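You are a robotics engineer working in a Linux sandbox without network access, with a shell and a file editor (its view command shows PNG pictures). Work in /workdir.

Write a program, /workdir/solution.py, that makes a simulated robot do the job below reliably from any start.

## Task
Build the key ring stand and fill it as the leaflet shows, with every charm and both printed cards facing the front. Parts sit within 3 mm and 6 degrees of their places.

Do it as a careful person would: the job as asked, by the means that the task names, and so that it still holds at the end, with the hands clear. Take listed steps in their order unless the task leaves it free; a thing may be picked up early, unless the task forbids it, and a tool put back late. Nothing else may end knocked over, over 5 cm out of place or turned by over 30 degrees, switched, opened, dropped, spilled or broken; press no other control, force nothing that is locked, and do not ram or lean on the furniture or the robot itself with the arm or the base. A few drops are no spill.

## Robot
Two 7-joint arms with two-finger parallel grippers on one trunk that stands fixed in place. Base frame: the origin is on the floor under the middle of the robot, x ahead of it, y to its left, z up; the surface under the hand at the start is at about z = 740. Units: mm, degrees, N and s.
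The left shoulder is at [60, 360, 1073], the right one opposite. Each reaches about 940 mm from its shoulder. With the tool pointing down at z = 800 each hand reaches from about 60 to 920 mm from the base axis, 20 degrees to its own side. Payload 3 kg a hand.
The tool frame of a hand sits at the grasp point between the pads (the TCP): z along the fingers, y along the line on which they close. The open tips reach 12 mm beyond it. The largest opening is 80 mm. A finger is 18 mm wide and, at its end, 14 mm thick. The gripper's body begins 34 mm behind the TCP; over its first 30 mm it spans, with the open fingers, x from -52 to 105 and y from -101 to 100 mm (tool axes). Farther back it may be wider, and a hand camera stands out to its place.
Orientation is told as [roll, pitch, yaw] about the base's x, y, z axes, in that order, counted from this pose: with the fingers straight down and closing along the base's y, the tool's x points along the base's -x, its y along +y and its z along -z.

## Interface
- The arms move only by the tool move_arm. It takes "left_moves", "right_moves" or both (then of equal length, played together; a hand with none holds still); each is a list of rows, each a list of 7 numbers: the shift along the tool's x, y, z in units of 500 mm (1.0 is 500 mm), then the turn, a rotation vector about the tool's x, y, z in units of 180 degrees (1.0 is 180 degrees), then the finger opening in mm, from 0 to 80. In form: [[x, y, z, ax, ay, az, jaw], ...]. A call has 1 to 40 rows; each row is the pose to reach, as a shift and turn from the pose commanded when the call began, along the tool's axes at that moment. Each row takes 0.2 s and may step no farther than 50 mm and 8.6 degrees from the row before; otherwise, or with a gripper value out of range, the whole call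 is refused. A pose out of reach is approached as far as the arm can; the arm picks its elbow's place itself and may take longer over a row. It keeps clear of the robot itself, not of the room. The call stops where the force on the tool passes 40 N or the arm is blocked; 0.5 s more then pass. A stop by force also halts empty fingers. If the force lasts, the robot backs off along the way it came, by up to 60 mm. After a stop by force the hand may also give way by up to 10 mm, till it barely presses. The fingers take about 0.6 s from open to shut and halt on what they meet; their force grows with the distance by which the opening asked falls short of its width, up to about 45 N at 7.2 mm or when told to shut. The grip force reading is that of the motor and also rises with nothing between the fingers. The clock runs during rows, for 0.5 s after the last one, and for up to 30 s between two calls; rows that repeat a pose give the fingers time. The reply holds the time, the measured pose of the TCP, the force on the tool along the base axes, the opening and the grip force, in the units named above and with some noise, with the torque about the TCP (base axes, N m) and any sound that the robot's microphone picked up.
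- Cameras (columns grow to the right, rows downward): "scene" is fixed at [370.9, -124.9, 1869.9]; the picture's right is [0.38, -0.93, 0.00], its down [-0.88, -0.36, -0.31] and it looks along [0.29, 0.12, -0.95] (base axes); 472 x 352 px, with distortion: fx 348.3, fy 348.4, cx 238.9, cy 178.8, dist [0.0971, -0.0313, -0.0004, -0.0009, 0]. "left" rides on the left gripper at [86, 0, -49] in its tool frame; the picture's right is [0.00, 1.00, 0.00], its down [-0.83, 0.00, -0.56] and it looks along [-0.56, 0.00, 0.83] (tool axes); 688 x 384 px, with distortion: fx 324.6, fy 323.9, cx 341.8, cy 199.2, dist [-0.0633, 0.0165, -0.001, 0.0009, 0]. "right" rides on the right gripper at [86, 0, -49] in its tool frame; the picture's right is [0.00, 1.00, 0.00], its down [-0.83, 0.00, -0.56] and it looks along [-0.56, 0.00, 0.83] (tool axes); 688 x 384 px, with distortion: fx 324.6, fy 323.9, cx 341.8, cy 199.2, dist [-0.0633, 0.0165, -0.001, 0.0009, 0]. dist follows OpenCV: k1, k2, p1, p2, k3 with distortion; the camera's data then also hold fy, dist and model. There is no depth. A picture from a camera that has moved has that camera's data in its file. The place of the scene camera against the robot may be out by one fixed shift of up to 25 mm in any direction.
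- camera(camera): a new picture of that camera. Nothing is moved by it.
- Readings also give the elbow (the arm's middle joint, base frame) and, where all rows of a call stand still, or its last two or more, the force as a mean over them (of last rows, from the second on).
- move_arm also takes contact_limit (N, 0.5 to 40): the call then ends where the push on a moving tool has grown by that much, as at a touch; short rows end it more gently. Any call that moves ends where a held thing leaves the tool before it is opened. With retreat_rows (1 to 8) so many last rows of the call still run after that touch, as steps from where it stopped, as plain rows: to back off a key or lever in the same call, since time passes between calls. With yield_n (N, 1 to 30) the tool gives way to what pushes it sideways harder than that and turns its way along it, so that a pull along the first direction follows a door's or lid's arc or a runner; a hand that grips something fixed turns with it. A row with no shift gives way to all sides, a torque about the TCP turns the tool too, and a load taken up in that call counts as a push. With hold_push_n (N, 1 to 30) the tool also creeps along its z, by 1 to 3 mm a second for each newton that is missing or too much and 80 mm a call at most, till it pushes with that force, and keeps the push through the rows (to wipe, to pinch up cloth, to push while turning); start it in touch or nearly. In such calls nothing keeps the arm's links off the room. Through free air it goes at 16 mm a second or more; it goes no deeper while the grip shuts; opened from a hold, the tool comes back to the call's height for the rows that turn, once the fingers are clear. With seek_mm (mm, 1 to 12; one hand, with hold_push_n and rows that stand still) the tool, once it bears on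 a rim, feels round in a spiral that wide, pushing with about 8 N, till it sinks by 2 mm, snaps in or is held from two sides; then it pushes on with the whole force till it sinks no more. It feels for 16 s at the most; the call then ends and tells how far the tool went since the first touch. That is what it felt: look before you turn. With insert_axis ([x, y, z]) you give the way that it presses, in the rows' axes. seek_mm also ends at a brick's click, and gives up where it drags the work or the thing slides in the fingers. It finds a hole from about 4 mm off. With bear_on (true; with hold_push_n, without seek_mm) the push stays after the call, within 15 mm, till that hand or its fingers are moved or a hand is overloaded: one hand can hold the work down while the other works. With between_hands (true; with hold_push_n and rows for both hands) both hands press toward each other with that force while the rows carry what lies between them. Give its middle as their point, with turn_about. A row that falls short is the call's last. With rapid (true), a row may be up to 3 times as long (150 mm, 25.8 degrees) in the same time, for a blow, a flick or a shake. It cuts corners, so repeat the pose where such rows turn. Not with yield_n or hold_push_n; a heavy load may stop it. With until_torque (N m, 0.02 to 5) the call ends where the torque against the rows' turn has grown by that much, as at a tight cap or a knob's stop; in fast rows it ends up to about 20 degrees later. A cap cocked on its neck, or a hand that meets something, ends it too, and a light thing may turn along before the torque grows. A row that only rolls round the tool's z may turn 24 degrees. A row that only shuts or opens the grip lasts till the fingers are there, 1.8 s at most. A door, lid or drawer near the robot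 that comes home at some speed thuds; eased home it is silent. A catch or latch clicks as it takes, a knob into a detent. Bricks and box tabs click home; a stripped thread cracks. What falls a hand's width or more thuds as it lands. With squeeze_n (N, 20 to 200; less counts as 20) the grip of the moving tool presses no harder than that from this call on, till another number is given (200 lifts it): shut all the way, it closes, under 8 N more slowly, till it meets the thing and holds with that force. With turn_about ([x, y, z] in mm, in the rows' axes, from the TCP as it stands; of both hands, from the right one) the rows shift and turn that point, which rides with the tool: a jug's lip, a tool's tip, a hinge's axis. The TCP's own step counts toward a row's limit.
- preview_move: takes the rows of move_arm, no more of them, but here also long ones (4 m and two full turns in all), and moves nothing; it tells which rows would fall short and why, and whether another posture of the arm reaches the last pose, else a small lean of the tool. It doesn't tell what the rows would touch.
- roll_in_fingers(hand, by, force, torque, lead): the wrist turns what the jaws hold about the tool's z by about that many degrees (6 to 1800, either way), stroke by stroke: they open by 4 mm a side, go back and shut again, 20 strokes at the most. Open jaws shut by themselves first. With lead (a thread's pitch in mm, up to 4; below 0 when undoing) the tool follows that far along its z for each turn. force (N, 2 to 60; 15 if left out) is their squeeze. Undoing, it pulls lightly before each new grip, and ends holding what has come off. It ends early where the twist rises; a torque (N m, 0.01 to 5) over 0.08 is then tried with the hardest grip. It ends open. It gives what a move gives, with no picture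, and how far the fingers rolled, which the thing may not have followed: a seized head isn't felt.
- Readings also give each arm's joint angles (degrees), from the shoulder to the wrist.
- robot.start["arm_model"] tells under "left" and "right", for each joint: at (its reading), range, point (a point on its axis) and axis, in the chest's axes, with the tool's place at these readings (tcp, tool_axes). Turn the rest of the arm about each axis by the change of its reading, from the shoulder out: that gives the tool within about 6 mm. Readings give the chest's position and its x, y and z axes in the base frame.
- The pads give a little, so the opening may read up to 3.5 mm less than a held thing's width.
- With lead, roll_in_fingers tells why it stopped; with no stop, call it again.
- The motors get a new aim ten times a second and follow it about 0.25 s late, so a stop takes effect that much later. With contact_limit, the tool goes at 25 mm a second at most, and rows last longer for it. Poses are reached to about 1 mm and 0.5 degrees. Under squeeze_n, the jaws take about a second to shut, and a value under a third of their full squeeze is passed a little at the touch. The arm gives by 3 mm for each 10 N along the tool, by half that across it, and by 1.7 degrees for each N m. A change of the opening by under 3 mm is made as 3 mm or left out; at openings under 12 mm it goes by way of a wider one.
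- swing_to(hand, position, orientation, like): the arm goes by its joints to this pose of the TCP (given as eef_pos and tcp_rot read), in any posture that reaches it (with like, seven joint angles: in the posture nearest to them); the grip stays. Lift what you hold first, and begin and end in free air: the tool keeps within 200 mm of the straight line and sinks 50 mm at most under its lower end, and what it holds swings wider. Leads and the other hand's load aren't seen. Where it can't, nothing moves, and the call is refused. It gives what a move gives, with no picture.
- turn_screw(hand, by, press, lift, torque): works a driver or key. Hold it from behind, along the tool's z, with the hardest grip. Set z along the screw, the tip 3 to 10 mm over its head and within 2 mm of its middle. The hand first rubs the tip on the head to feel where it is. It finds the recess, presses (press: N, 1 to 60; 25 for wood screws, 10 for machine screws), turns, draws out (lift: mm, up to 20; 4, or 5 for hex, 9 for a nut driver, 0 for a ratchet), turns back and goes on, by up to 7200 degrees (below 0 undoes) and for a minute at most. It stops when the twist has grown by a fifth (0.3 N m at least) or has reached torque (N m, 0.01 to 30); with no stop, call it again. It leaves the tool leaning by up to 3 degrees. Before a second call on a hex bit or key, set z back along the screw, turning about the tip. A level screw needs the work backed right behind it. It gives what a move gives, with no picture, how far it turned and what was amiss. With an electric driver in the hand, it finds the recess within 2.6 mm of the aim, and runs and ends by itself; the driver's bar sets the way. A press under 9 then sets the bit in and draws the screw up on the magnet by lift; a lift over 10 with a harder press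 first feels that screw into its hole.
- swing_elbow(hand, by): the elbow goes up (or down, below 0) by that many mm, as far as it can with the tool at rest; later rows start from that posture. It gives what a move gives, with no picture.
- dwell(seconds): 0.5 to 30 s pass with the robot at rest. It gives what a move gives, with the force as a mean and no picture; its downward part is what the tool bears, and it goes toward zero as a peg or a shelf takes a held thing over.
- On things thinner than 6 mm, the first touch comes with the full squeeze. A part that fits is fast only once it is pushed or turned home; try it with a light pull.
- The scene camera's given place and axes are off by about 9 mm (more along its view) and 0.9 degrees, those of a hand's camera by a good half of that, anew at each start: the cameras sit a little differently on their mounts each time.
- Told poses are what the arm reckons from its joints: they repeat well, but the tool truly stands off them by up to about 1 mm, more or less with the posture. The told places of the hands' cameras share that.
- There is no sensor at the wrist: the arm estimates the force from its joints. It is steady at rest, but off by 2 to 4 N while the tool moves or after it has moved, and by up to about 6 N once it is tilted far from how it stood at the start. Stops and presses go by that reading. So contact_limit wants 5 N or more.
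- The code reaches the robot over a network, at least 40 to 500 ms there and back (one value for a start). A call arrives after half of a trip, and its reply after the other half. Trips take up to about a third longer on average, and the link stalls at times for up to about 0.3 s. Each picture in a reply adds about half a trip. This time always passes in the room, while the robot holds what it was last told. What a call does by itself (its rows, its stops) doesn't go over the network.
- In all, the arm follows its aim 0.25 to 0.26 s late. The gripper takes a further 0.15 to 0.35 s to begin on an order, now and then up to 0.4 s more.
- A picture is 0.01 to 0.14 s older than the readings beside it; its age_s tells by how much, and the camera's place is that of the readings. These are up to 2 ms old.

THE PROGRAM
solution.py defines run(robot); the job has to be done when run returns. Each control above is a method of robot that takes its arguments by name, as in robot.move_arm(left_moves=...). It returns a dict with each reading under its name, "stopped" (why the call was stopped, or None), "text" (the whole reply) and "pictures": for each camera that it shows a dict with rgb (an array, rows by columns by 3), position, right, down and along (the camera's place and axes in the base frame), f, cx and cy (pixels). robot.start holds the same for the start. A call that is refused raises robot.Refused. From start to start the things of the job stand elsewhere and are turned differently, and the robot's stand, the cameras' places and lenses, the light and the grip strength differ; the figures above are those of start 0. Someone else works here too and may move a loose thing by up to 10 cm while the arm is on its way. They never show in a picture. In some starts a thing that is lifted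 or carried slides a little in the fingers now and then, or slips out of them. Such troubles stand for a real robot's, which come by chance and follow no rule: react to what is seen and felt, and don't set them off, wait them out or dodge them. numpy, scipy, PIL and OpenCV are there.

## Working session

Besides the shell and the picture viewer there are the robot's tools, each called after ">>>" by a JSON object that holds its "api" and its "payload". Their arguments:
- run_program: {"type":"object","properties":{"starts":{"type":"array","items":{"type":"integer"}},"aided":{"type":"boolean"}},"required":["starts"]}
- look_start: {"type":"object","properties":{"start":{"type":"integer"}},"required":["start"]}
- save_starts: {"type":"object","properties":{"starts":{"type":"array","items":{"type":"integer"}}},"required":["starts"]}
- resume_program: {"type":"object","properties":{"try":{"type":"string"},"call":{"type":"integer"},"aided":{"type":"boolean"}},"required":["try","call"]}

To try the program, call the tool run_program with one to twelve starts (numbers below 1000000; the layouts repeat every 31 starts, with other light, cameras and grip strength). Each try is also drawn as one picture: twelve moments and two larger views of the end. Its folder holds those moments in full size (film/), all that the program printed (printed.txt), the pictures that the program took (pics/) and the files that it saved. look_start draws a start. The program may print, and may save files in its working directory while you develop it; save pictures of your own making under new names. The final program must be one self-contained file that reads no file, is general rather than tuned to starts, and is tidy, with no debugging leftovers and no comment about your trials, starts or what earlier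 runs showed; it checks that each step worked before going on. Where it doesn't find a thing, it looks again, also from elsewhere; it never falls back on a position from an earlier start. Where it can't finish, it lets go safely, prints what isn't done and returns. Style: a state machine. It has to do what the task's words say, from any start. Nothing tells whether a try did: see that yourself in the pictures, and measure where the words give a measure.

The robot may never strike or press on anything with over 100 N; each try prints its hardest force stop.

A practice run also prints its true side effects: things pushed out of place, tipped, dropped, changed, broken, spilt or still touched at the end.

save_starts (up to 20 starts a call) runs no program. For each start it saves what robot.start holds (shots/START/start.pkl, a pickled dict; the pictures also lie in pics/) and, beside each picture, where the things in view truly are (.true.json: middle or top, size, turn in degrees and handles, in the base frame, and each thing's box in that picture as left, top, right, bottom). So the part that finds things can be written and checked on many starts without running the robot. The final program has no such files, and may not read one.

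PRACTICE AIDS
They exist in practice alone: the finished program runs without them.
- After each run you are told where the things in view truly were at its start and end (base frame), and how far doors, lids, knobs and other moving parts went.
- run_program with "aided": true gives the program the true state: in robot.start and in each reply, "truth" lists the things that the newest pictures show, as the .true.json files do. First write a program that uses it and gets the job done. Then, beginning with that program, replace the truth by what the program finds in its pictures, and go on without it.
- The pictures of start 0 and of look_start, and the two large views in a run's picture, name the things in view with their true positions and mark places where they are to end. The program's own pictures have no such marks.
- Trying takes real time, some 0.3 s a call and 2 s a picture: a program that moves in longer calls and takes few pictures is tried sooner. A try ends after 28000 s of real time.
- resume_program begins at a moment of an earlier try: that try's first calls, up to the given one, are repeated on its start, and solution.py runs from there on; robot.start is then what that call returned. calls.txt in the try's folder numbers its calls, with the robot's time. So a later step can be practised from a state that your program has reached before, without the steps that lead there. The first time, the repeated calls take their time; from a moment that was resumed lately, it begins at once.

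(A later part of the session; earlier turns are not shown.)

>>> {"api": "run_program", "payload": {"starts": [155,156,157,158,159,160,161,163]}}

```text
start 155: the program ran to its end; ended at 1228 s after 637 calls; force stops 0; side effects: none; picture: runs/043_start155/film.png
truly, at the start (base frame, mm): key ring stand base middle [711.0, -22.0, 759.0], turned 81.0 degrees; stepped side middle [795.0, -230.0, 802.0], turned -90.0 degrees; stepped side middle [795.0, -300.0, 802.0], turned -90.0 degrees; slotted rail middle [533.0, -331.0, 757.0], turned 90.0 degrees; slotted rail middle [629.0, -325.0, 761.0], turned -90.0 degrees; slotted rail middle [686.0, -325.0, 761.0], turned -90.0 degrees; carded pig key ring middle [659.0, 238.0, 791.0], turned -90.0 degrees; carded pig key ring middle [584.0, 302.0, 791.0], turned -90.0 degrees; carded pig key ring middle [734.0, 366.0, 791.0], turned -90.0 degrees; carded bear key ring middle [584.0, 174.0, 791.0], turned -90.0 degrees; carded bear key ring middle [734.0, 238.0, 791.0], turned -90.0 degrees; carded bear key ring middle [659.0, 366.0, 791.0], turned -90.0 degrees; carded cat key ring middle [584.0, 366.0, 791.0], turned -90.0 degrees; carded cat key ring middle [659.0, 174.0, 791.0], turned -90.0 degrees; carded cat key ring middle [734.0, 302.0, 791.0], turned -90.0 degrees; carded frog key ring middle [659.0, 302.0, 791.0], turned -90.0 degrees
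truly, at the end (base frame, mm): key ring stand base middle [663.0, -8.0, 759.0], turned -91.0 degrees; stepped side middle [664.0, 77.0, 802.0], turned -91.0 degrees; stepped side middle [663.0, -93.0, 802.0], turned -91.0 degrees; slotted rail middle [711.0, -8.0, 851.0], turned 89.0 degrees; slotted rail middle [615.0, -7.0, 795.0], turned -91.0 degrees; slotted rail middle [663.0, -8.0, 823.0], turned -90.0 degrees; carded pig key ring middle [706.0, 77.0, 885.0], turned -91.0 degrees; carded pig key ring middle [609.0, 78.0, 829.0], turned -91.0 degrees; carded pig key ring middle [658.0, 78.0, 857.0], turned -90.0 degrees; carded bear key ring middle [609.0, 21.0, 829.0], turned -91.0 degrees; carded bear key ring middle [705.0, 22.0, 885.0], turned -91.0 degrees; carded bear key ring middle [657.0, 21.0, 857.0], turned -90.0 degrees; carded cat key ring middle [608.0, -35.0, 829.0], turned -91.0 degrees; carded cat key ring middle [657.0, -37.0, 857.0], turned -90.0 degrees; carded cat key ring middle [704.0, -36.0, 885.0], turned -91.0 degrees; carded frog key ring middle [704.0, -93.0, 885.0], turned -91.0 degrees
set_in: the white key ring in row 3 does not go in
set_in: the white key ring in row 2 does not go in
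set_in: the yellow key ring in row 3 does not go in
the stand is built and filled
END 1227.5

start 156: the program ran to its end; ended at 893 s after 529 calls; force stops 0; side effects: none; picture: runs/043_start156/film.png
truly, at the start (base frame, mm): key ring stand base middle [735.0, -30.0, 759.0], turned -90.0 degrees; stepped side middle [795.0, -230.0, 802.0], turned -90.0 degrees; stepped side middle [795.0, -300.0, 802.0], turned -90.0 degrees; slotted rail middle [540.0, -67.0, 760.0], turned 80.0 degrees; slotted rail middle [629.0, -325.0, 761.0], turned -90.0 degrees; slotted rail middle [686.0, -325.0, 761.0], turned -90.0 degrees; carded pig key ring middle [659.0, 238.0, 791.0], turned -90.0 degrees; carded pig key ring middle [584.0, 302.0, 791.0], turned -90.0 degrees; carded pig key ring middle [734.0, 366.0, 791.0], turned -90.0 degrees; carded bear key ring middle [584.0, 174.0, 791.0], turned -90.0 degrees; carded bear key ring middle [734.0, 238.0, 791.0], turned -90.0 degrees; carded bear key ring middle [659.0, 366.0, 791.0], turned -90.0 degrees; carded cat key ring middle [584.0, 366.0, 791.0], turned -90.0 degrees; carded cat key ring middle [659.0, 174.0, 791.0], turned -90.0 degrees; carded cat key ring middle [734.0, 302.0, 791.0], turned -90.0 degrees; carded frog key ring middle [659.0, 302.0, 791.0], turned -90.0 degrees
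truly, at the end (base frame, mm): key ring stand base middle [706.0, -8.0, 759.0], turned -92.0 degrees; stepped side middle [703.0, -92.0, 802.0], turned -92.0 degrees; stepped side middle [710.0, 78.0, 802.0], turned -92.0 degrees; slotted rail middle [658.0, -5.0, 795.0], turned 88.0 degrees; slotted rail middle [707.0, -7.0, 823.0], turned -92.0 degrees; slotted rail middle [755.0, -9.0, 851.0], turned -92.0 degrees; carded pig key ring middle [752.0, 76.0, 885.0], turned -92.0 degrees; carded pig key ring middle [656.0, 80.0, 829.0], turned -92.0 degrees; carded pig key ring middle [704.0, 79.0, 857.0], turned -92.0 degrees; carded bear key ring middle [653.0, 24.0, 829.0], turned -92.0 degrees; carded bear key ring middle [749.0, 20.0, 885.0], turned -92.0 degrees; carded bear key ring middle [701.0, 21.0, 857.0], turned -92.0 degrees; carded cat key ring middle [651.0, -33.0, 829.0], turned -92.0 degrees; carded cat key ring middle [699.0, -35.0, 857.0], turned -92.0 degrees; carded cat key ring middle [748.0, -37.0, 885.0], turned -92.0 degrees; carded frog key ring middle [745.0, -93.0, 885.0], turned -92.0 degrees
the stand is built and filled
END 892.7

start 157: the program ran to its end; ended at 880 s after 525 calls; force stops 0; side effects: none; picture: runs/043_start157/film.png
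truly, at the start (base frame, mm): key ring stand base middle [735.0, -30.0, 759.0], turned -90.0 degrees; stepped side middle [795.0, -230.0, 802.0], turned -90.0 degrees; stepped side middle [795.0, -300.0, 802.0], turned -90.0 degrees; slotted rail middle [558.0, -229.0, 761.0], turned -85.0 degrees; slotted rail middle [629.0, -325.0, 761.0], turned -90.0 degrees; slotted rail middle [686.0, -325.0, 761.0], turned -90.0 degrees; carded pig key ring middle [659.0, 238.0, 791.0], turned -90.0 degrees; carded pig key ring middle [584.0, 302.0, 791.0], turned -90.0 degrees; carded pig key ring middle [734.0, 366.0, 791.0], turned -90.0 degrees; carded bear key ring middle [584.0, 174.0, 791.0], turned -90.0 degrees; carded bear key ring middle [734.0, 238.0, 791.0], turned -90.0 degrees; carded bear key ring middle [659.0, 366.0, 791.0], turned -90.0 degrees; carded cat key ring middle [584.0, 366.0, 791.0], turned -90.0 degrees; carded cat key ring middle [659.0, 174.0, 791.0], turned -90.0 degrees; carded cat key ring middle [734.0, 302.0, 791.0], turned -90.0 degrees; carded frog key ring middle [659.0, 302.0, 791.0], turned -90.0 degrees
truly, at the end (base frame, mm): key ring stand base middle [690.0, -6.0, 759.0], turned -92.0 degrees; stepped side middle [688.0, -91.0, 802.0], turned -92.0 degrees; stepped side middle [693.0, 79.0, 802.0], turned -92.0 degrees; slotted rail middle [642.0, -4.0, 795.0], turned -92.0 degrees; slotted rail middle [690.0, -6.0, 823.0], turned -92.0 degrees; slotted rail middle [738.0, -7.0, 851.0], turned -92.0 degrees; carded pig key ring middle [736.0, 79.0, 885.0], turned -92.0 degrees; carded pig key ring middle [639.0, 82.0, 829.0], turned -92.0 degrees; carded pig key ring middle [687.0, 80.0, 857.0], turned -92.0 degrees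; carded bear key ring middle [636.0, 25.0, 829.0], turned -92.0 degrees; carded bear key ring middle [734.0, 22.0, 885.0], turned -92.0 degrees; carded bear key ring middle [685.0, 23.0, 857.0], turned -92.0 degrees; carded cat key ring middle [634.0, -31.0, 829.0], turned -92.0 degrees; carded cat key ring middle [683.0, -34.0, 857.0], turned -92.0 degrees; carded cat key ring middle [730.0, -35.0, 885.0], turned -92.0 degrees; carded frog key ring middle [728.0, -91.0, 885.0], turned -92.0 degrees
the stand is built and filled
END 879.7

start 158: the program ran to its end; ended at 1513 s after 801 calls; force stops 0; side effects: none; picture: runs/043_start158/film.png
truly, at the start (base frame, mm): key ring stand base middle [713.0, -72.0, 759.0], turned -7.0 degrees; stepped side middle [845.0, -280.0, 802.0], turned -90.0 degrees; stepped side middle [845.0, -350.0, 802.0], turned -90.0 degrees; slotted rail middle [626.0, -328.0, 761.0], turned -90.0 degrees; slotted rail middle [679.0, -375.0, 761.0], turned -90.0 degrees; slotted rail middle [736.0, -375.0, 761.0], turned -90.0 degrees; carded pig key ring middle [709.0, 188.0, 791.0], turned -90.0 degrees; carded pig key ring middle [634.0, 252.0, 791.0], turned -90.0 degrees; carded pig key ring middle [784.0, 316.0, 791.0], turned -90.0 degrees; carded bear key ring middle [634.0, 124.0, 791.0], turned -90.0 degrees; carded bear key ring middle [784.0, 188.0, 791.0], turned -90.0 degrees; carded bear key ring middle [709.0, 316.0, 791.0], turned -90.0 degrees; carded cat key ring middle [634.0, 316.0, 791.0], turned -90.0 degrees; carded cat key ring middle [709.0, 124.0, 791.0], turned -90.0 degrees; carded cat key ring middle [784.0, 252.0, 791.0], turned -90.0 degrees; carded frog key ring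 middle [709.0, 252.0, 791.0], turned -90.0 degrees
truly, at the end (base frame, mm): key ring stand base middle [672.0, -51.0, 759.0], turned -90.0 degrees; stepped side middle [672.0, -136.0, 802.0], turned -90.0 degrees; stepped side middle [673.0, 34.0, 802.0], turned -90.0 degrees; slotted rail middle [672.0, -52.0, 823.0], turned 90.0 degrees; slotted rail middle [720.0, -51.0, 851.0], turned -90.0 degrees; slotted rail middle [625.0, -51.0, 795.0], turned -90.0 degrees; carded pig key ring middle [716.0, 34.0, 885.0], turned -90.0 degrees; carded pig key ring middle [618.0, 35.0, 829.0], turned -90.0 degrees; carded pig key ring middle [667.0, 33.0, 857.0], turned -90.0 degrees; carded bear key ring middle [618.0, -22.0, 829.0], turned -90.0 degrees; carded bear key ring middle [714.0, -23.0, 885.0], turned -90.0 degrees; carded bear key ring middle [666.0, -23.0, 857.0], turned -90.0 degrees; carded cat key ring middle [618.0, -79.0, 829.0], turned -90.0 degrees; carded cat key ring middle [665.0, -81.0, 857.0], turned -90.0 degrees; carded cat key ring middle [713.0, -80.0, 885.0], turned -90.0 degrees; carded frog key ring middle [714.0, -136.0, 885.0], turned -90.0 degrees
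take: stopped in row 5 (right hand): the held thing left the tool; the commanded pose is now the measured one
FOUND rail fallen [ 678. -377.  761.] x [-1.   -0.01 -0.02] z [-0.02 -0.    1.  ]
hand_over: the fingers did not close on the rail
hand_over: the fingers did not close on the rail
hand_over: the fingers did not close on the rail
FOUND rail fallen [ 670. -363.  762.] x [-1.   -0.01 -0.01] z [-0.01  0.    1.  ]
set_in: the sign does not go in
set_in: the white key ring in row 1 does not go in
set_in: the red key ring in row 1 does not go in
regrip: stopped (left hand): the held thing left the tool; the commanded pose is now the measured one
FOUND red fallen [587. -32. 798.] x [-0.48 -0.01  0.88] z [ 0.72 -0.58  0.38]
set_in: the white key ring in row 2 does not go in
the stand is built and filled
END 1512.9

start 159: the program ran to its end; ended at 964 s after 536 calls; force stops 0; side effects: none; picture: runs/043_start159/film.png
truly, at the start (base frame, mm): key ring stand base middle [646.0, -52.0, 759.0], turned 179.0 degrees; stepped side middle [795.0, -230.0, 802.0], turned -90.0 degrees; stepped side middle [795.0, -300.0, 802.0], turned -90.0 degrees; slotted rail middle [572.0, -325.0, 761.0], turned -90.0 degrees; slotted rail middle [629.0, -325.0, 761.0], turned -90.0 degrees; slotted rail middle [686.0, -325.0, 761.0], turned -90.0 degrees; carded pig key ring middle [659.0, 238.0, 791.0], turned -90.0 degrees; carded pig key ring middle [584.0, 302.0, 791.0], turned -90.0 degrees; carded pig key ring middle [734.0, 366.0, 791.0], turned -90.0 degrees; carded bear key ring middle [584.0, 174.0, 791.0], turned -90.0 degrees; carded bear key ring middle [734.0, 238.0, 791.0], turned -90.0 degrees; carded bear key ring middle [659.0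, 366.0, 791.0], turned -90.0 degrees; carded cat key ring middle [584.0, 366.0, 791.0], turned -90.0 degrees; carded cat key ring middle [659.0, 174.0, 791.0], turned -90.0 degrees; carded cat key ring middle [734.0, 302.0, 791.0], turned -90.0 degrees; carded frog key ring middle [659.0, 302.0, 791.0], turned -90.0 degrees
truly, at the end (base frame, mm): key ring stand base middle [660.0, -7.0, 759.0], turned -90.0 degrees; stepped side middle [660.0, -92.0, 802.0], turned -90.0 degrees; stepped side middle [659.0, 78.0, 802.0], turned -90.0 degrees; slotted rail middle [612.0, -8.0, 795.0], turned -90.0 degrees; slotted rail middle [660.0, -7.0, 823.0], turned -89.0 degrees; slotted rail middle [708.0, -6.0, 851.0], turned -90.0 degrees; carded pig key ring middle [702.0, 80.0, 885.0], turned -90.0 degrees; carded pig key ring middle [604.0, 78.0, 829.0], turned -90.0 degrees; carded pig key ring middle [654.0, 78.0, 857.0], turned -89.0 degrees; carded bear key ring middle [606.0, 21.0, 829.0], turned -90.0 degrees; carded bear key ring middle [701.0, 23.0, 885.0], turned -90.0 degrees; carded bear key ring middle [653.0, 21.0, 857.0], turned -89.0 degrees; carded cat key ring middle [606.0, -35.0, 829.0], turned -90.0 degrees; carded cat key ring middle [654.0, -36.0, 857.0], turned -89.0 degrees; carded cat key ring middle [702.0, -34.0, 885.0], turned -90.0 degrees; carded frog key ring middle [702.0, -92.0, 885.0], turned -90.0 degrees
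the stand is built and filled
END 964.0

start 160: the program ran to its end; ended at 970 s after 630 calls; force stops 0; side effects: none; picture: runs/043_start160/film.png
truly, at the start (base frame, mm): key ring stand base middle [717.0, 16.0, 759.0], turned 14.0 degrees; stepped side middle [795.0, -180.0, 802.0], turned -90.0 degrees; stepped side middle [795.0, -250.0, 802.0], turned -90.0 degrees; slotted rail middle [533.0, -166.0, 756.0], turned 90.0 degrees; slotted rail middle [629.0, -275.0, 761.0], turned -90.0 degrees; slotted rail middle [686.0, -275.0, 761.0], turned -90.0 degrees; carded pig key ring middle [659.0, 288.0, 791.0], turned -90.0 degrees; carded pig key ring middle [584.0, 352.0, 791.0], turned -90.0 degrees; carded pig key ring middle [734.0, 416.0, 791.0], turned -90.0 degrees; carded bear key ring middle [584.0, 224.0, 791.0], turned -90.0 degrees; carded bear key ring middle [734.0, 288.0, 791.0], turned -90.0 degrees; carded bear key ring middle [659.0, 416.0, 791.0], turned -90.0 degrees; carded cat key ring middle [584.0, 416.0, 791.0], turned -90.0 degrees; carded cat key ring middle [659.0, 224.0, 791.0], turned -90.0 degrees; carded cat key ring middle [734.0, 352.0, 791.0], turned -90.0 degrees; carded frog key ring middle [659.0, 352.0, 791.0], turned -90.0 degrees
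truly, at the end (base frame, mm): key ring stand base middle [664.0, 0.0, 759.0], turned -93.0 degrees; stepped side middle [669.0, 85.0, 802.0], turned -93.0 degrees; stepped side middle [659.0, -85.0, 802.0], turned -93.0 degrees; slotted rail middle [712.0, -3.0, 851.0], turned 87.0 degrees; slotted rail middle [616.0, 3.0, 795.0], turned -93.0 degrees; slotted rail middle [664.0, 0.0, 823.0], turned -93.0 degrees; carded pig key ring middle [712.0, 83.0, 885.0], turned -94.0 degrees; carded pig key ring middle [614.0, 89.0, 829.0], turned -93.0 degrees; carded pig key ring middle [663.0, 86.0, 857.0], turned -93.0 degrees; carded bear key ring middle [611.0, 32.0, 829.0], turned -93.0 degrees; carded bear key ring middle [708.0, 27.0, 885.0], turned -93.0 degrees; carded bear key ring middle [659.0, 30.0, 857.0], turned -93.0 degrees; carded cat key ring middle [607.0, -24.0, 829.0], turned -93.0 degrees; carded cat key ring middle [655.0, -27.0, 857.0], turned -93.0 degrees; carded cat key ring middle [704.0, -31.0, 885.0], turned -93.0 degrees; carded frog key ring middle [700.0, -88.0, 885.0], turned -93.0 degrees
the stand is built and filled
END 970.0

start 161: the program ran to its end; ended at 1011 s after 612 calls; force stops 0; side effects: none; picture: runs/043_start161/film.png
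truly, at the start (base frame, mm): key ring stand base middle [733.0, -63.0, 759.0], turned -89.0 degrees; stepped side middle [795.0, -230.0, 802.0], turned -90.0 degrees; stepped side middle [795.0, -300.0, 802.0], turned -90.0 degrees; slotted rail middle [572.0, -325.0, 761.0], turned -90.0 degrees; slotted rail middle [629.0, -325.0, 761.0], turned -90.0 degrees; slotted rail middle [686.0, -325.0, 761.0], turned -90.0 degrees; carded pig key ring middle [659.0, 238.0, 791.0], turned -90.0 degrees; carded pig key ring middle [584.0, 302.0, 791.0], turned -90.0 degrees; carded pig key ring middle [734.0, 366.0, 791.0], turned -90.0 degrees; carded bear key ring middle [584.0, 174.0, 791.0], turned -90.0 degrees; carded bear key ring middle [734.0, 238.0, 791.0], turned -90.0 degrees; carded bear key ring middle [659.0, 366.0, 791.0], turned -90.0 degrees; carded cat key ring middle [584.0, 366.0, 791.0], turned -90.0 degrees; carded cat key ring middle [659.0, 174.0, 791.0], turned -90.0 degrees; carded cat key ring middle [734.0, 302.0, 791.0], turned -90.0 degrees; carded frog key ring middle [659.0, 302.0, 791.0], turned -90.0 degrees
truly, at the end (base frame, mm): key ring stand base middle [667.0, -7.0, 759.0], turned -92.0 degrees; stepped side middle [664.0, -92.0, 802.0], turned -92.0 degrees; stepped side middle [670.0, 78.0, 802.0], turned -92.0 degrees; slotted rail middle [618.0, -6.0, 795.0], turned -92.0 degrees; slotted rail middle [667.0, -7.0, 823.0], turned -92.0 degrees; slotted rail middle [714.0, -9.0, 851.0], turned -92.0 degrees; carded pig key ring middle [711.0, 77.0, 885.0], turned -92.0 degrees; carded pig key ring middle [615.0, 81.0, 829.0], turned -92.0 degrees; carded pig key ring middle [663.0, 78.0, 857.0], turned -92.0 degrees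; carded bear key ring middle [613.0, 23.0, 829.0], turned -92.0 degrees; carded bear key ring middle [710.0, 20.0, 885.0], turned -92.0 degrees; carded bear key ring middle [661.0, 22.0, 857.0], turned -92.0 degrees; carded cat key ring middle [611.0, -34.0, 829.0], turned -92.0 degrees; carded cat key ring middle [659.0, -36.0, 857.0], turned -92.0 degrees; carded cat key ring middle [707.0, -38.0, 885.0], turned -92.0 degrees; carded frog key ring middle [705.0, -94.0, 885.0], turned -92.0 degrees
take: stopped in row 5 (right hand): the held thing left the tool; the commanded pose is now the measured one
FOUND rail fallen [ 572. -325.  761.] x [-1.   -0.    0.01] z [0.01 0.   1.  ]
set_in: stopped in row 5 (left hand): the held thing left the tool; the commanded pose is now the measured one
FOUND sign seated [815. 319. 785.] x [ 1. -0. -0.] z [0. 0. 1.]
set_in: stopped in row 4 (left hand): the held thing left the tool; the commanded pose is now the measured one
FOUND price card fallen [814. 185. 777.] x [-1.    0.01 -0.05] z [ 0.05  0.01 -1.  ]
set_in: the red key ring in row 1 does not go in
set_in: the yellow key ring in row 2 does not go in
the stand is built and filled
END 1010.9

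start 163: the program ran to its end; ended at 940 s after 552 calls; force stops 0; side effects: none; picture: runs/043_start163/film.png
truly, at the start (base frame, mm): key ring stand base middle [723.0, -91.0, 759.0], turned -97.0 degrees; stepped side middle [845.0, -280.0, 802.0], turned -90.0 degrees; stepped side middle [845.0, -350.0, 802.0], turned -90.0 degrees; slotted rail middle [613.0, -379.0, 761.0], turned -100.0 degrees; slotted rail middle [679.0, -375.0, 761.0], turned -90.0 degrees; slotted rail middle [736.0, -375.0, 761.0], turned -90.0 degrees; carded pig key ring middle [709.0, 188.0, 791.0], turned -90.0 degrees; carded pig key ring middle [634.0, 252.0, 791.0], turned -90.0 degrees; carded pig key ring middle [784.0, 316.0, 791.0], turned -90.0 degrees; carded bear key ring middle [634.0, 124.0, 791.0], turned -90.0 degrees; carded bear key ring middle [784.0, 188.0, 791.0], turned -90.0 degrees; carded bear key ring middle [709.0, 316.0, 791.0], turned -90.0 degrees; carded cat key ring middle [634.0, 316.0, 791.0], turned -90.0 degrees; carded cat key ring middle [709.0, 124.0, 791.0], turned -90.0 degrees; carded cat key ring middle [784.0, 252.0, 791.0], turned -90.0 degrees; carded frog key ring middle [709.0, 252.0, 791.0], turned -90.0 degrees
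truly, at the end (base frame, mm): key ring stand base middle [675.0, -53.0, 759.0], turned -92.0 degrees; stepped side middle [672.0, -138.0, 802.0], turned -92.0 degrees; stepped side middle [678.0, 32.0, 802.0], turned -92.0 degrees; slotted rail middle [627.0, -51.0, 795.0], turned -92.0 degrees; slotted rail middle [723.0, -55.0, 851.0], turned -92.0 degrees; slotted rail middle [675.0, -53.0, 823.0], turned -92.0 degrees; carded pig key ring middle [722.0, 31.0, 885.0], turned -92.0 degrees; carded pig key ring middle [624.0, 35.0, 829.0], turned -92.0 degrees; carded pig key ring middle [671.0, 33.0, 857.0], turned -92.0 degrees; carded bear key ring middle [622.0, -22.0, 829.0], turned -92.0 degrees; carded bear key ring middle [719.0, -25.0, 885.0], turned -92.0 degrees; carded bear key ring middle [669.0, -23.0, 857.0], turned -92.0 degrees; carded cat key ring middle [620.0, -78.0, 829.0], turned -92.0 degrees; carded cat key ring middle [668.0, -81.0, 857.0], turned -92.0 degrees; carded cat key ring middle [716.0, -83.0, 885.0], turned -92.0 degrees; carded frog key ring middle [714.0, -140.0, 885.0], turned -92.0 degrees
examine: the sign is not to be made out in the fingers
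the stand is built and filled
END 939.7
```

```bash
cd /workdir && cat tr.sh && grep -n "^PLAN\|FOUND\|DROPPED\|^[a-z_]*: " runs/043_start158/trace.txt | head -60
```

```text
# tr.sh RUNDIR FROM TO: trace without vision lines
grep -v "fit \|support\|cam \|dwel" $1/trace.txt | awk -v a=$2 -v b=$3 '{ if (match($0,/#[0-9]+/)) n=substr($0,RSTART+1,RLENGTH-1)+0; if (n>=a && n<=b) print }' | sed 's/  */ /g' | cut -c1-${4:-150}
28:PLAN @25 right side -> right side [-2.  0. 40.] [ 0.  0. -1.] 9
71:PLAN @44 right side -> drag [-2.  0. 40.] [ 0.34  0.   -0.94] 9
120:PLAN @69 right side -> drag [-2.  0. 40.] [ 0.  0. -1.] 9
144:PLAN @81 right post -> post [  0. -25. 168.] [ 0.  0. -1.] 16
185:PLAN @98 right side -> left side [-2.  0. 40.] [ 0.  0. -1.] 9
226:PLAN @115 right rail -> rail 1 [ 0.  0. -6.] [ 0.  0. -1.] 26
263:PLAN @132 right rail -> rail 2 [   0. -104.   -6.] [ 0.  0. -1.] 26
300:PLAN @149 right rail -> rail 3 [   0. -104.   -6.] [ 0.  0. -1.] 26
310:take: stopped in row 5 (right hand): the held thing left the tool; the commanded pose is now the measured one
342:FOUND rail fallen [ 678. -377.  761.] x [-1.   -0.01 -0.02] z [-0.02 -0.    1.  ]
344:PLAN @169 right rail -> free [ 678. -377.  774.] [ 0.02  0.   -1.  ] [0. 0. 1.] [ 0. -0. -1.] 26.0
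353:PLAN @175 left rail -> rail 3 [  0. 112.  -6.] [ 0.  0. -1.] 26
366:hand_over: the fingers did not close on the rail
368:PLAN @186 left rail -> rail 3 [  0. 112.   1.] [ 0.  0. -1.] 26
381:hand_over: the fingers did not close on the rail
383:PLAN @197 left rail -> rail 3 [  0. 112.  -6.] [ 0.  0. -1.] 26
396:hand_over: the fingers did not close on the rail
431:FOUND rail fallen [ 670. -363.  762.] x [-1.   -0.01 -0.01] z [-0.01  0.    1.  ]
433:PLAN @225 right rail -> free [ 670. -363.  775.] [ 0.01 -0.   -1.  ] [0. 0. 1.] [ 0. -0. -1.] 26.0
442:PLAN @231 left rail -> rail 3 [  0. 112.   1.] [ 0.  0. -1.] 26
458:PLAN @244 left rail -> rail 3 [ -0. 112.   1.] [-0.  0. -1.] 26
494:PLAN @255 right rail -> drag [   0. -104.   -6.] [ 0.  0. -1.] 26
519:PLAN @268 left rail -> drag [  0. 104.  -6.] [ 0.  0. -1.] 26
544:PLAN @281 left white -> drag [ 0.  0. 52.] [ 0.  0. -1.] 2
562:PLAN @291 left sign -> sign [ 0. 20. 40.] [-0.   -0.26 -0.97] 2
591:set_in: the sign does not go in
777:PLAN @315 left sign -> sign [ 0. 20. 43.] [-0.   -0.28 -0.96] 2
810:PLAN @327 left price card -> price card [ 0.  0. 29.] [ 0.  0. -1.] 2
848:PLAN @345 left white -> white key ring in row 1 [ 0.  0. 52.] [ 0.  0. -1.] 2
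879:set_in: the white key ring in row 1 does not go in
898:PLAN @372 left white -> white key ring in row 1 [-0. -0. 58.] [ 0. -0. -1.] 2
931:PLAN @384 left red -> red key ring in row 1 [ 0.  0. 52.] [ 0.  0. -1.] 2
960:set_in: the red key ring in row 1 does not go in
979:regrip: stopped (left hand): the held thing left the tool; the commanded pose is now the measured one
1011:FOUND red fallen [587. -32. 798.] x [-0.48 -0.01  0.88] z [ 0.72 -0.58  0.38]
1013:PLAN @421 right red -> scoop [554. -24. 786.] [ 0.67 -0.62 -0.4 ] [ -0.  14. -17.] [0.   0.29 0.96] 2
1042:PLAN @441 left red -> free [  0.  -0. -13.] [0. 0. 1.] 2.0
1056:PLAN @452 right red -> red key ring in row 1 [ 0.  0. 52.] [ 0.  0. -1.] 2
1072:PLAN @465 right red -> red key ring in row 1 [ 0. -0. 52.] [ 0. -0. -1.] 2
1106:PLAN @478 left yellow -> yellow key ring in row 1 [ 0.  0. 52.] [ 0.  0. -1.] 2
1150:PLAN @498 left blue -> blue key ring in row 1 [ 0.  0. 52.] [ 0.  0. -1.] 2
1192:PLAN @516 right red -> white key ring in row 2 [  0. -11.  52.] [ 0.  0. -1.] 2
1235:PLAN @536 right red -> red key ring in row 2 [  0. -27.  39.] [-0.    0.94 -0.34] 2
1281:PLAN @554 left red -> white key ring in row 2 [  0. -11.  52.] [ 0.  0. -1.] 2
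1312:set_in: the white key ring in row 2 does not go in
1331:PLAN @581 left red -> white key ring in row 2 [ -0. -11.  55.] [-0.    0.02 -1.  ] 2
1363:PLAN @593 right red -> red key ring in row 3 [  0. -27.  39.] [-0.    0.94 -0.34] 2
1411:PLAN @613 left white -> white key ring in row 2 [  0. -11.  52.] [ 0.  0. -1.] 2
1454:PLAN @633 right white -> white key ring in row 3 [  0. -11.  52.] [ 0.  0. -1.] 2
1502:PLAN @653 left white -> white key ring in row 2 [  0. -11.  52.] [ 0.  0. -1.] 2
1546:PLAN @673 left blue -> yellow key ring in row 2 [ 0. 11. 52.] [ 0.  0. -1.] 2
1587:PLAN @691 left blue -> blue key ring in row 2 [ 0. 27. 39.] [-0.   -0.94 -0.34] 2
1633:PLAN @709 left blue -> yellow key ring in row 2 [ 0. 11. 52.] [ 0.  0. -1.] 2
1674:PLAN @727 left blue -> blue key ring in row 3 [ 0. 27. 39.] [-0.   -0.94 -0.34] 2
1720:PLAN @745 left yellow -> yellow key ring in row 3 [ 0. 11. 52.] [ 0.  0. -1.] 2
1762:PLAN @763 left yellow -> yellow key ring in row 2 [ 0. 11. 52.] [ 0.  0. -1.] 2
```

View /workdir/runs/043_start158/film.png

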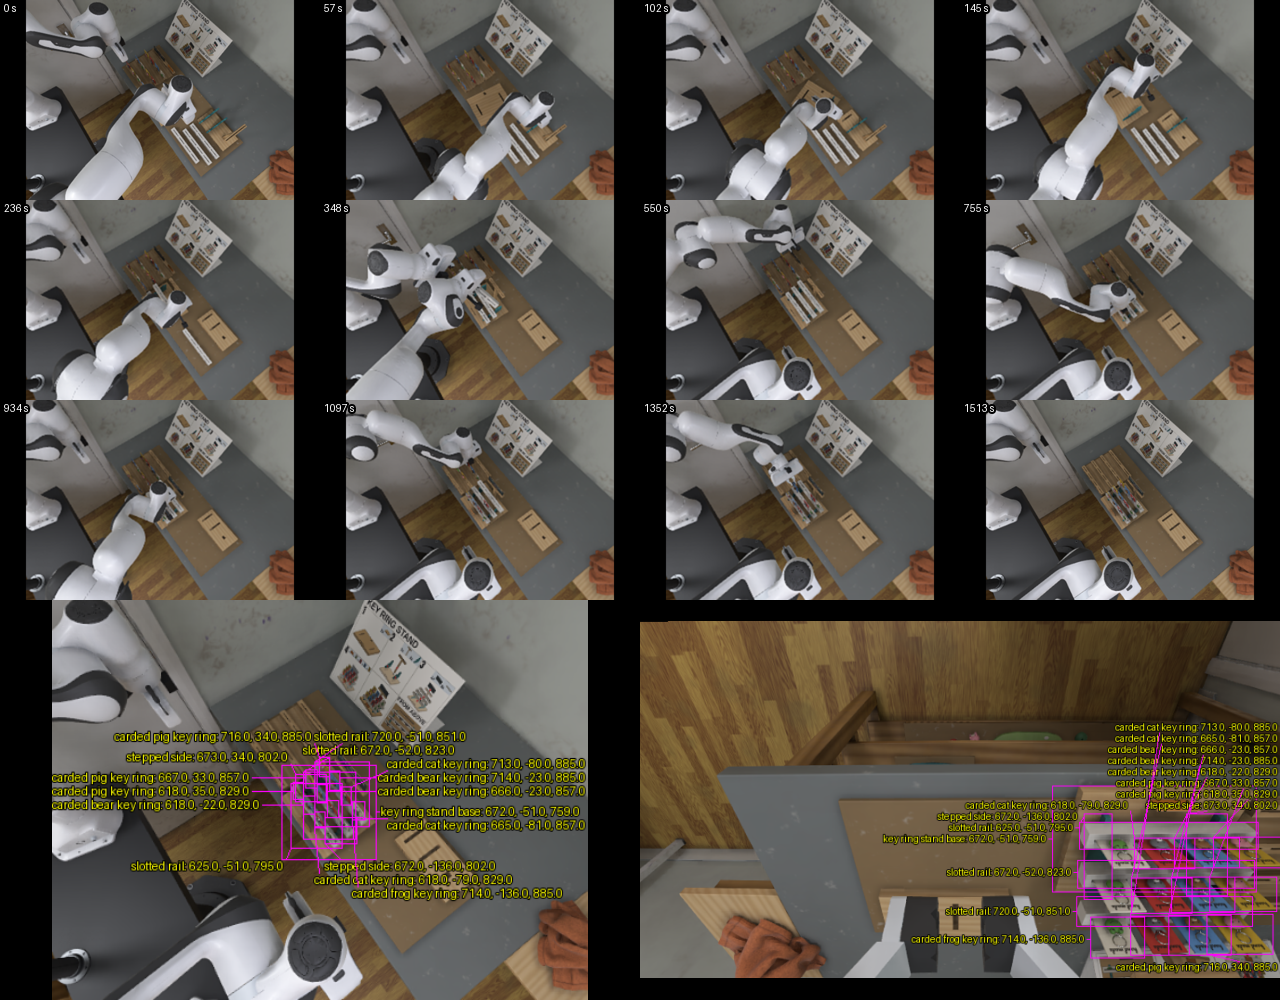

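```bash
cd /workdir && sed -n 344,460p runs/043_start158/trace.txt | sed 's/  */ /g' | cut -c1-190
```

```text
PLAN @169 right rail -> free [ 678. -377. 774.] [ 0.02 0. -1. ] [0. 0. 1.] [ 0. -0. -1.] 26.0
 [pick_up]
 #170 314s move r n14 [ 677.3 -376.9 804.6] e [-0.2 -0.1 0.2 -0.3 -0. -0.2] F [-1.5 0.7 0.2] gap 38.2 0.0 
 #171 315s dwel r n0 [ 677. -377.3 804.4] e [-0.5 -0.5 0. -0.3 -0. 0. ] F [-0.4 0.3 0.9] gap 38.2 0.1 
 #172 cam right
 #173 317s move r n5 [ 677.3 -376.5 773.6] e [-0.8 0.2 -0.8 0.1 0.3 0. ] F [-0.5 -0.2 0.4] gap 38.2 0.0 
 #174 319s move r n1 [ 677.7 -376.5 773.9] e [-0.4 0.2 -0.5 0.1 0.3 0. ] F [-0.5 0.4 0.8] gap 25.6 34.6 
 #175 320s move r n5 [ 678. -376.9 802.2] e [-0.1 -0.2 -0.2 0.1 0.3 0. ] F [-1.2 0.5 0.2] gap 25.6 35.0 
 [regrip]
PLAN @175 left rail -> rail 3 [ 0. 112. -6.] [ 0. 0. -1.] 26
 [hand_over]
 #176 324s move r n13 [ 640.1 -240.9 1060.9] e [ 0.1 -0.9 0.9 -0. 0.1 0.2] F [-2.3 0.2 -2.7] gap 25.6 35.1 
 #177 327s swin r n0 [ 561.8 -60.6 1179.1] e [-78.2 179.4 119.1 -29. -33.9 87.1] F [ 0.1 0.8 -0.3] gap 25.6 35.1 
 #178 329s swin l n0 [ 564.5 57.9 1176.9] e [ 124.5 -287.2 117.5 33.5 -27.6 -84.7] F [-0.5 19.1 0. ] gap 13.7 1.0 
 #179 331s move r n6 [ 620.1 -56.4 1109.6] e [ 0.1 -0.4 -0.4 0.2 -0. -0.1] F [-1.2 1.9 0.1] gap 25.6 35.1 
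 #180 332s move l n4 [ 599.5 45.9 1135.3] e [-1.6 -7.9 2.5 -0.7 -0.4 -0.2] F [-1.2 -1.5 0.6] gap 37.4 0.0 
 #181 334s dwel l n0 [ 599.4 46. 1135.3] e [-1.7 -7.8 2.5 -0.7 -0.4 -0.3] F [-1. -1.6 0.4] gap 37.4 0.0 
 #182 cam left
 #183 336s move l n5 [ 619.9 55.5 1109.9] e [-0.7 0.1 0.5 0. -0.2 -0.3] F [-1.9 0.5 3. ] gap 37.4 0.1 
 #184 337s move l n1 [ 620.3 55. 1109.8] e [-0.3 -0.4 0.4 -0.2 -0.1 -0. ] F [-0.4 -1.4 3.5] gap 8.6 34.8 
 #185 339s move l n1 [ 620. 54.8 1109.1] e [-0.6 -0.6 -0.3 -0.2 -0. 0. ] F [-0.4 -1.9 1.9] gap 37.8 0.1 
 #186 340s move l n6 [ 562.6 50. 1178. ] e [-0.2 -0.3 -0.2 -0.2 -0. 0. ] F [ 0. -1.6 0.5] gap 37.8 0.1 
hand_over: the fingers did not close on the rail
 [regrip]
PLAN @186 left rail -> rail 3 [ 0. 112. 1.] [ 0. 0. -1.] 26
 [hand_over]
 #187 343s swin l n0 [ 440.2 345.1 1059.8] e [-122.6 294.8 -118.4 -34.2 28.7 84.9] F [ 0.3 -1.6 1.3] gap 37.8 0.1 
 #188 345s swin r n0 [ 561.6 -55.7 1179.3] e [-58.7 0.8 70. -2.8 -0. -2. ] F [ 1.4 2.8 -0.3] gap 25.6 35.1 
 #189 346s swin l n0 [ 562.9 58.6 1178.9] e [ 122.7 -286.5 119.1 31.2 -31.6 -86.1] F [-2. 7.8 1.5] gap 37.8 0.1 
 #190 348s move r n6 [ 620.1 -55.7 1109.2] e [ 0.1 0.2 -0.8 -0. 0. 0.2] F [-0.9 3. 1.1] gap 25.6 35.0 
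 #191 350s move l n5 [ 599.9 54. 1132.4] e [-0.6 -2.1 0.2 0.2 -0.3 0. ] F [ 0.4 -1.4 1.4] gap 37.8 0.0 
 #192 351s dwel l n0 [ 599.9 54. 1132.3] e [-0.6 -2.1 0.1 0.2 -0.3 0. ] F [ 0.4 -1.2 1.3] gap 37.8 0.0 
 #193 cam left
 #194 354s move l n5 [ 619.4 56. 1110.1] e [-0.5 0.2 0.7 -0. 0.3 -0. ] F [-3.2 1.4 1.4] gap 37.8 0.0 
 #195 355s move l n1 [ 619.4 56.2 1110. ] e [-0.5 0.4 0.6 -0.2 0.2 -0.1] F [-0.4 0.2 2. ] gap 6.5 35.3 
 #196 356s move l n1 [ 619.2 56. 1108.7] e [-0.7 0.2 -0.7 0.2 -0. -0.1] F [-0.9 -1.5 0.9] gap 38.5 0.2 
 #197 358s move l n6 [ 562.4 55.8 1178.6] e [ 0.4 -0.2 0.3 0.2 -0. -0.1] F [ 0.1 -0.7 -0.1] gap 38.5 0.1 
hand_over: the fingers did not close on the rail
 [regrip]
PLAN @197 left rail -> rail 3 [ 0. 112. -6.] [ 0. 0. -1.] 26
 [hand_over]
 #198 360s swin l n0 [ 440.1 345.9 1060.1] e [-121.9 289.9 -118.2 -31.5 31.4 86.1] F [ 0.9 -1.1 1.6] gap 38.5 0.0 
 #199 362s swin r n0 [ 562.2 -61. 1178.4] e [-58. -5. 69. 2.9 0.1 1.8] F [-1.4 2.3 0.9] gap 25.6 34.9 
 #200 364s swin l n0 [ 561.8 55.1 1184.4] e [ 121.7 -290.8 124.3 32.9 -30.2 -85.6] F [-7.8 17.9 10.3] gap 38.5 0.0 
 #201 366s move r n6 [ 620.3 -55.6 1110.5] e [ 0.3 0.4 0.5 -0.1 -0.3 0.1] F [-1.8 2.4 -0.3] gap 25.6 35.2 
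 #202 368s move l n5 [ 601.7 52.6 1127.4] e [ 1. -2. -5.7 1.2 -0. 1.1] F [-1.9 -0.5 0. ] gap 38.5 0.1 
 #203 369s dwel l n0 [ 601.7 52.6 1127.5] e [ 1. -2. -5.6 1.5 0.4 1. ] F [-0.7 -1.1 0.2] gap 38.5 0.1 
 #204 cam left
 #205 371s move l n5 [ 618.3 56.5 1110.8] e [-1.5 0.3 0.7 -0.3 -0.2 -0. ] F [-3.3 0.3 2.9] gap 38.5 0.1 
 #206 372s move l n1 [ 618.5 56. 1110.5] e [-1.3 -0.2 0.4 -0.3 -0.2 -0.1] F [-1.6 -2.7 1.8] gap 0.0 24.9 
 #207 374s move l n1 [ 618.8 55.6 1110.2] e [-1. -0.6 0.1 -0.3 -0.2 -0. ] F [ 0. -3.4 2.2] gap 38.2 0.0 
 #208 376s move l n6 [ 561.1 50.8 1178.3] e [-0.7 -0.2 -0.4 -0.3 -0.2 -0.1] F [ 0. -2.7 0.2] gap 38.2 0.0 
hand_over: the fingers did not close on the rail
 [set_down]
 #209 378s swin l n0 [ 439.6 345.6 1059.8] e [-122.2 294.6 -118.9 -34.2 29. 84.5] F [ 2. -0.7 0.9] gap 38.2 0.1 
 #210 382s move r n17 [ 669.3 -340.5 792.6] e [ 0.1 -0. 0.3 -0. 0. 0.4] F [-0.8 1.5 0.8] gap 25.6 35.0 
 #211 384s move r n8 [ 669.6 -340.2 778.1] e [ 0.4 0.3 1.8 -0.1 0. 0.3] F [-2.2 2.1 1.8] gap 25.6 34.7 
 #212 386s move r n1 [ 669.8 -340.1 775.8] e [ 0.6 0.4 -0.5 -0. 0. 0.3] F [-1.3 0.8 0. ] gap 38.5 0.0 
 #213 387s move r n3 [ 669.6 -340.9 806.4] e [ 0.3 -0.4 0.1 -0.1 0. 0.3] F [-0.6 1.5 0. ] gap 38.5 0.0 
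 [recover]
 #214 392s move r n21 [ 670.5 -340.4 1000.4] e [ 0.9 0.1 0.4 -0.1 -0. -0.1] F [0. 1.6 0. ] gap 14.4 0.0 
 #215 393s dwel r n0 [ 670.4 -340.4 1000. ] e [ 0.8 0.1 0. -0. 0.1 0.1] F [-0.1 1.8 0. ] gap 14.4 0.1 
 #216 cam right
 #217 397s move r n12 [ 669.8 -340.9 1000.2] e [ 0.2 -0.4 0.2 -0. 0.1 0.1] F [-1.7 1.2 0.2] gap 14.4 0.0 
 #218 398s dwel r n0 [ 669.8 -340.8 1000.2] e [ 0.2 -0.3 0.2 -0. 0.1 0. ] F [-1.6 1.1 0.3] gap 14.4 0.0 
 #219 cam right
 #220 402s move r n12 [ 669.4 -340.6 999.9] e [-0.2 -0.1 -0.1 -0.1 0.1 0.3] F [ 0.7 1.2 -0.8] gap 14.4 0.1 
 #221 403s dwel r n0 [ 669.4 -340.4 999.9] e [-0.2 0.1 -0.1 -0.1 0.1 0.1] F [ 0.6 1.4 -0.9] gap 14.4 0.1 
 #222 cam right
 #223 407s move r n12 [ 669.8 -340.8 999.9] e [ 0.2 -0.3 -0.1 0.3 -0.1 0. ] F [-1. 0. -0.5] gap 14.4 0.0 
 #224 408s dwel r n0 [ 669.8 -340.8 999.9] e [ 0.2 -0.3 -0.1 0.3 -0.1 0. ] F [-1. 0. -0.4] gap 14.4 0.1 
 #225 cam right
 support base 0.81
 support parts holder 0.96
 support card rack 0.0
 fit base [ 0.26 -0.15 0.65 0.03 -0.1 -0.05]
 fit parts holder [ 0.02 0.36 -0.28 -0. -0.01 -0.03]
 fit card rack [-0.07 -0.25 0.27 0. -0.12 -0.16]
 fit board [ 0.24 -0.13 -0.13 0.02 0.03 -0.06]
 fit table [-2.05 -0. -0. 0. -0. 0.09]
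 fit rail [ 0.23 0.15 -3.89 -0.12 0.49 0.05]
 fit rail [ 0.22 -0.36 -0.21 0.56 -1.86 -0.18]
 fit rail [ 0.42 -0.3 -0.81 0.47 13.71 -0.29]
 fit rail [ 0.4 1.18 0.79 0.17 -3.94 -0.05]
 fit rail [ 0.35 0.76 1.75 -0.76 -2.05 -0.06]
 fit rail [ 0.38 -0.37 0.38 -0.11 -5.07 -0.16]
 fit rail [ 0.48 0.82 1.22 -0.88 -3.24 0.11]
FOUND rail fallen [ 670. -363. 762.] x [-1. -0.01 -0.01] z [-0.01 0. 1. ]
 [choose]
PLAN @225 right rail -> free [ 670. -363. 775.] [ 0.01 -0. -1. ] [0. 0. 1.] [ 0. -0. -1.] 26.0
 [pick_up]
 #226 436s move r n14 [ 668.4 -363.6 805. ] e [-0.7 -0.5 0.5 0. -0.1 0. ] F [-1.3 0.1 -0.2] gap 38.5 0.0 
 #227 437s dwel r n0 [ 668.4 -363.5 805.3] e [-0.7 -0.4 0.8 0. -0.1 0.2] F [-1.3 0.1 -0.1] gap 38.5 0.1 
 #228 cam right
 #229 439s move r n5 [ 670.4 -362.4 773.2] e [ 0.9 0.7 -1.3 0. -0. -0.3] F [-2.6 0.5 -0.2] gap 38.5 0.0 
 #230 441s move r n1 [ 670.4 -362.9 773.4] e [ 0.9 0.2 -1.1 -0.4 0.2 -0.3] F [-0.9 1.4 -1.7] gap 25.6 35.3 
 #231 442s move r n5 [ 670. -362.7 801.6] e [ 0.5 0.4 -0.9 -0.4 0.2 -0.3] F [-0.9 2.4 -0.7] gap 25.6 35.3 
 [regrip]
PLAN @231 left rail -> rail 3 [ 0. 112. 1.] [ 0. 0. -1.] 26
 [hand_over]
 #232 446s move r n13 [ 641.1 -239. 1059.1] e [ 1.1 1. -0.9 -0.1 0. -0.2] F [ 0. 0.2 -2.5] gap 25.6 34.7 
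 #233 449s swin r n0 [ 562.4 -54.8 1179. ] e [-77.6 185.2 119. -31.9 -31. 85.9] F [ 0. 3.1 -0.8] gap 25.6 34.8 
 #234 450s swin l n0 [ 562.3 56.6 1178.7] e [ 122.7 -289. 118.9 31.2 -31.4 -86.1] F [ 0. -0.7 0.6] gap 38.2 0.1 
 #235 452s move r n6 [ 619.1 -56.1 1109.5] e [-0.9 -0.2 -0.5 0.2 0.3 0.1] F [-0.9 1.3 -0.8] gap 25.6 35.4 
 #236 454s move l n4 [ 600. 56. 1133.7] e [ 0.2 0.1 0.6 -0.2 -0.1 0.1] F [ 0.1 -1.4 1.4] gap 38.2 0.0 
 #237 455s dwel l n0 [ 599.7 55.8 1133.6] e [-0.1 -0.1 0.5 -0.2 -0.1 0.1] F [ 0.2 -1.7 1.1] gap 38.2 0.1 
 #238 cam left
 #239 458s move l n5 [ 619.5 55.4 1109.5] e [ 0.1 -0.3 -0.4 -0.2 -0.1 0.1] F [-0.6 -0.9 0.3] gap 38.2 0.1 
 #240 459s move l n1 [ 619.7 55.4 1109.8] e [ 0.3 -0.3 -0.1 -0.3 -0.1 -0.4] F [-0.4 -1.2 1.8] gap 25.6 35.0 
 #241 460s move r n1 [ 619.6 -56. 1109.6] e [ 0.1 0.1 0.2 -0.1 0. -0.4] F [-0.3 2.3 0.6] gap 37.4 0.1 
 #242 462s move r n6 [ 562.1 -55.2 1178.8] e [ 0.1 0.4 0.2 -0.1 0. -0.5] F [0.7 2.7 0.8] gap 37.4 0.1 
 [regrip]
 #243 464s swin r n0 [ 439.6 -345.3 1059.6] e [-122.4 -289.7 -119. 31.3 31. -85.8] F [-0.8 -0.2 0.3] gap 37.4 0.1 
 #244 467s swin l n0 [ 727.8 57.5 1109.9] e [108.4 1.8 0. 1.4 39.4 -2.1] F [ 0.7 -1. -2.1] gap 25.6 34.5 
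PLAN @244 left rail -> rail 3 [ -0. 112. 1.] [-0. 0. -1.] 26
 [set_in]
 #245 471s move l n14 [727.2 57.1 889.5] e [-0.9 -0.6 -0. -0.3 0.2 0. ] F [ 2.2 -2. -0.2] gap 25.6 34.8 
```

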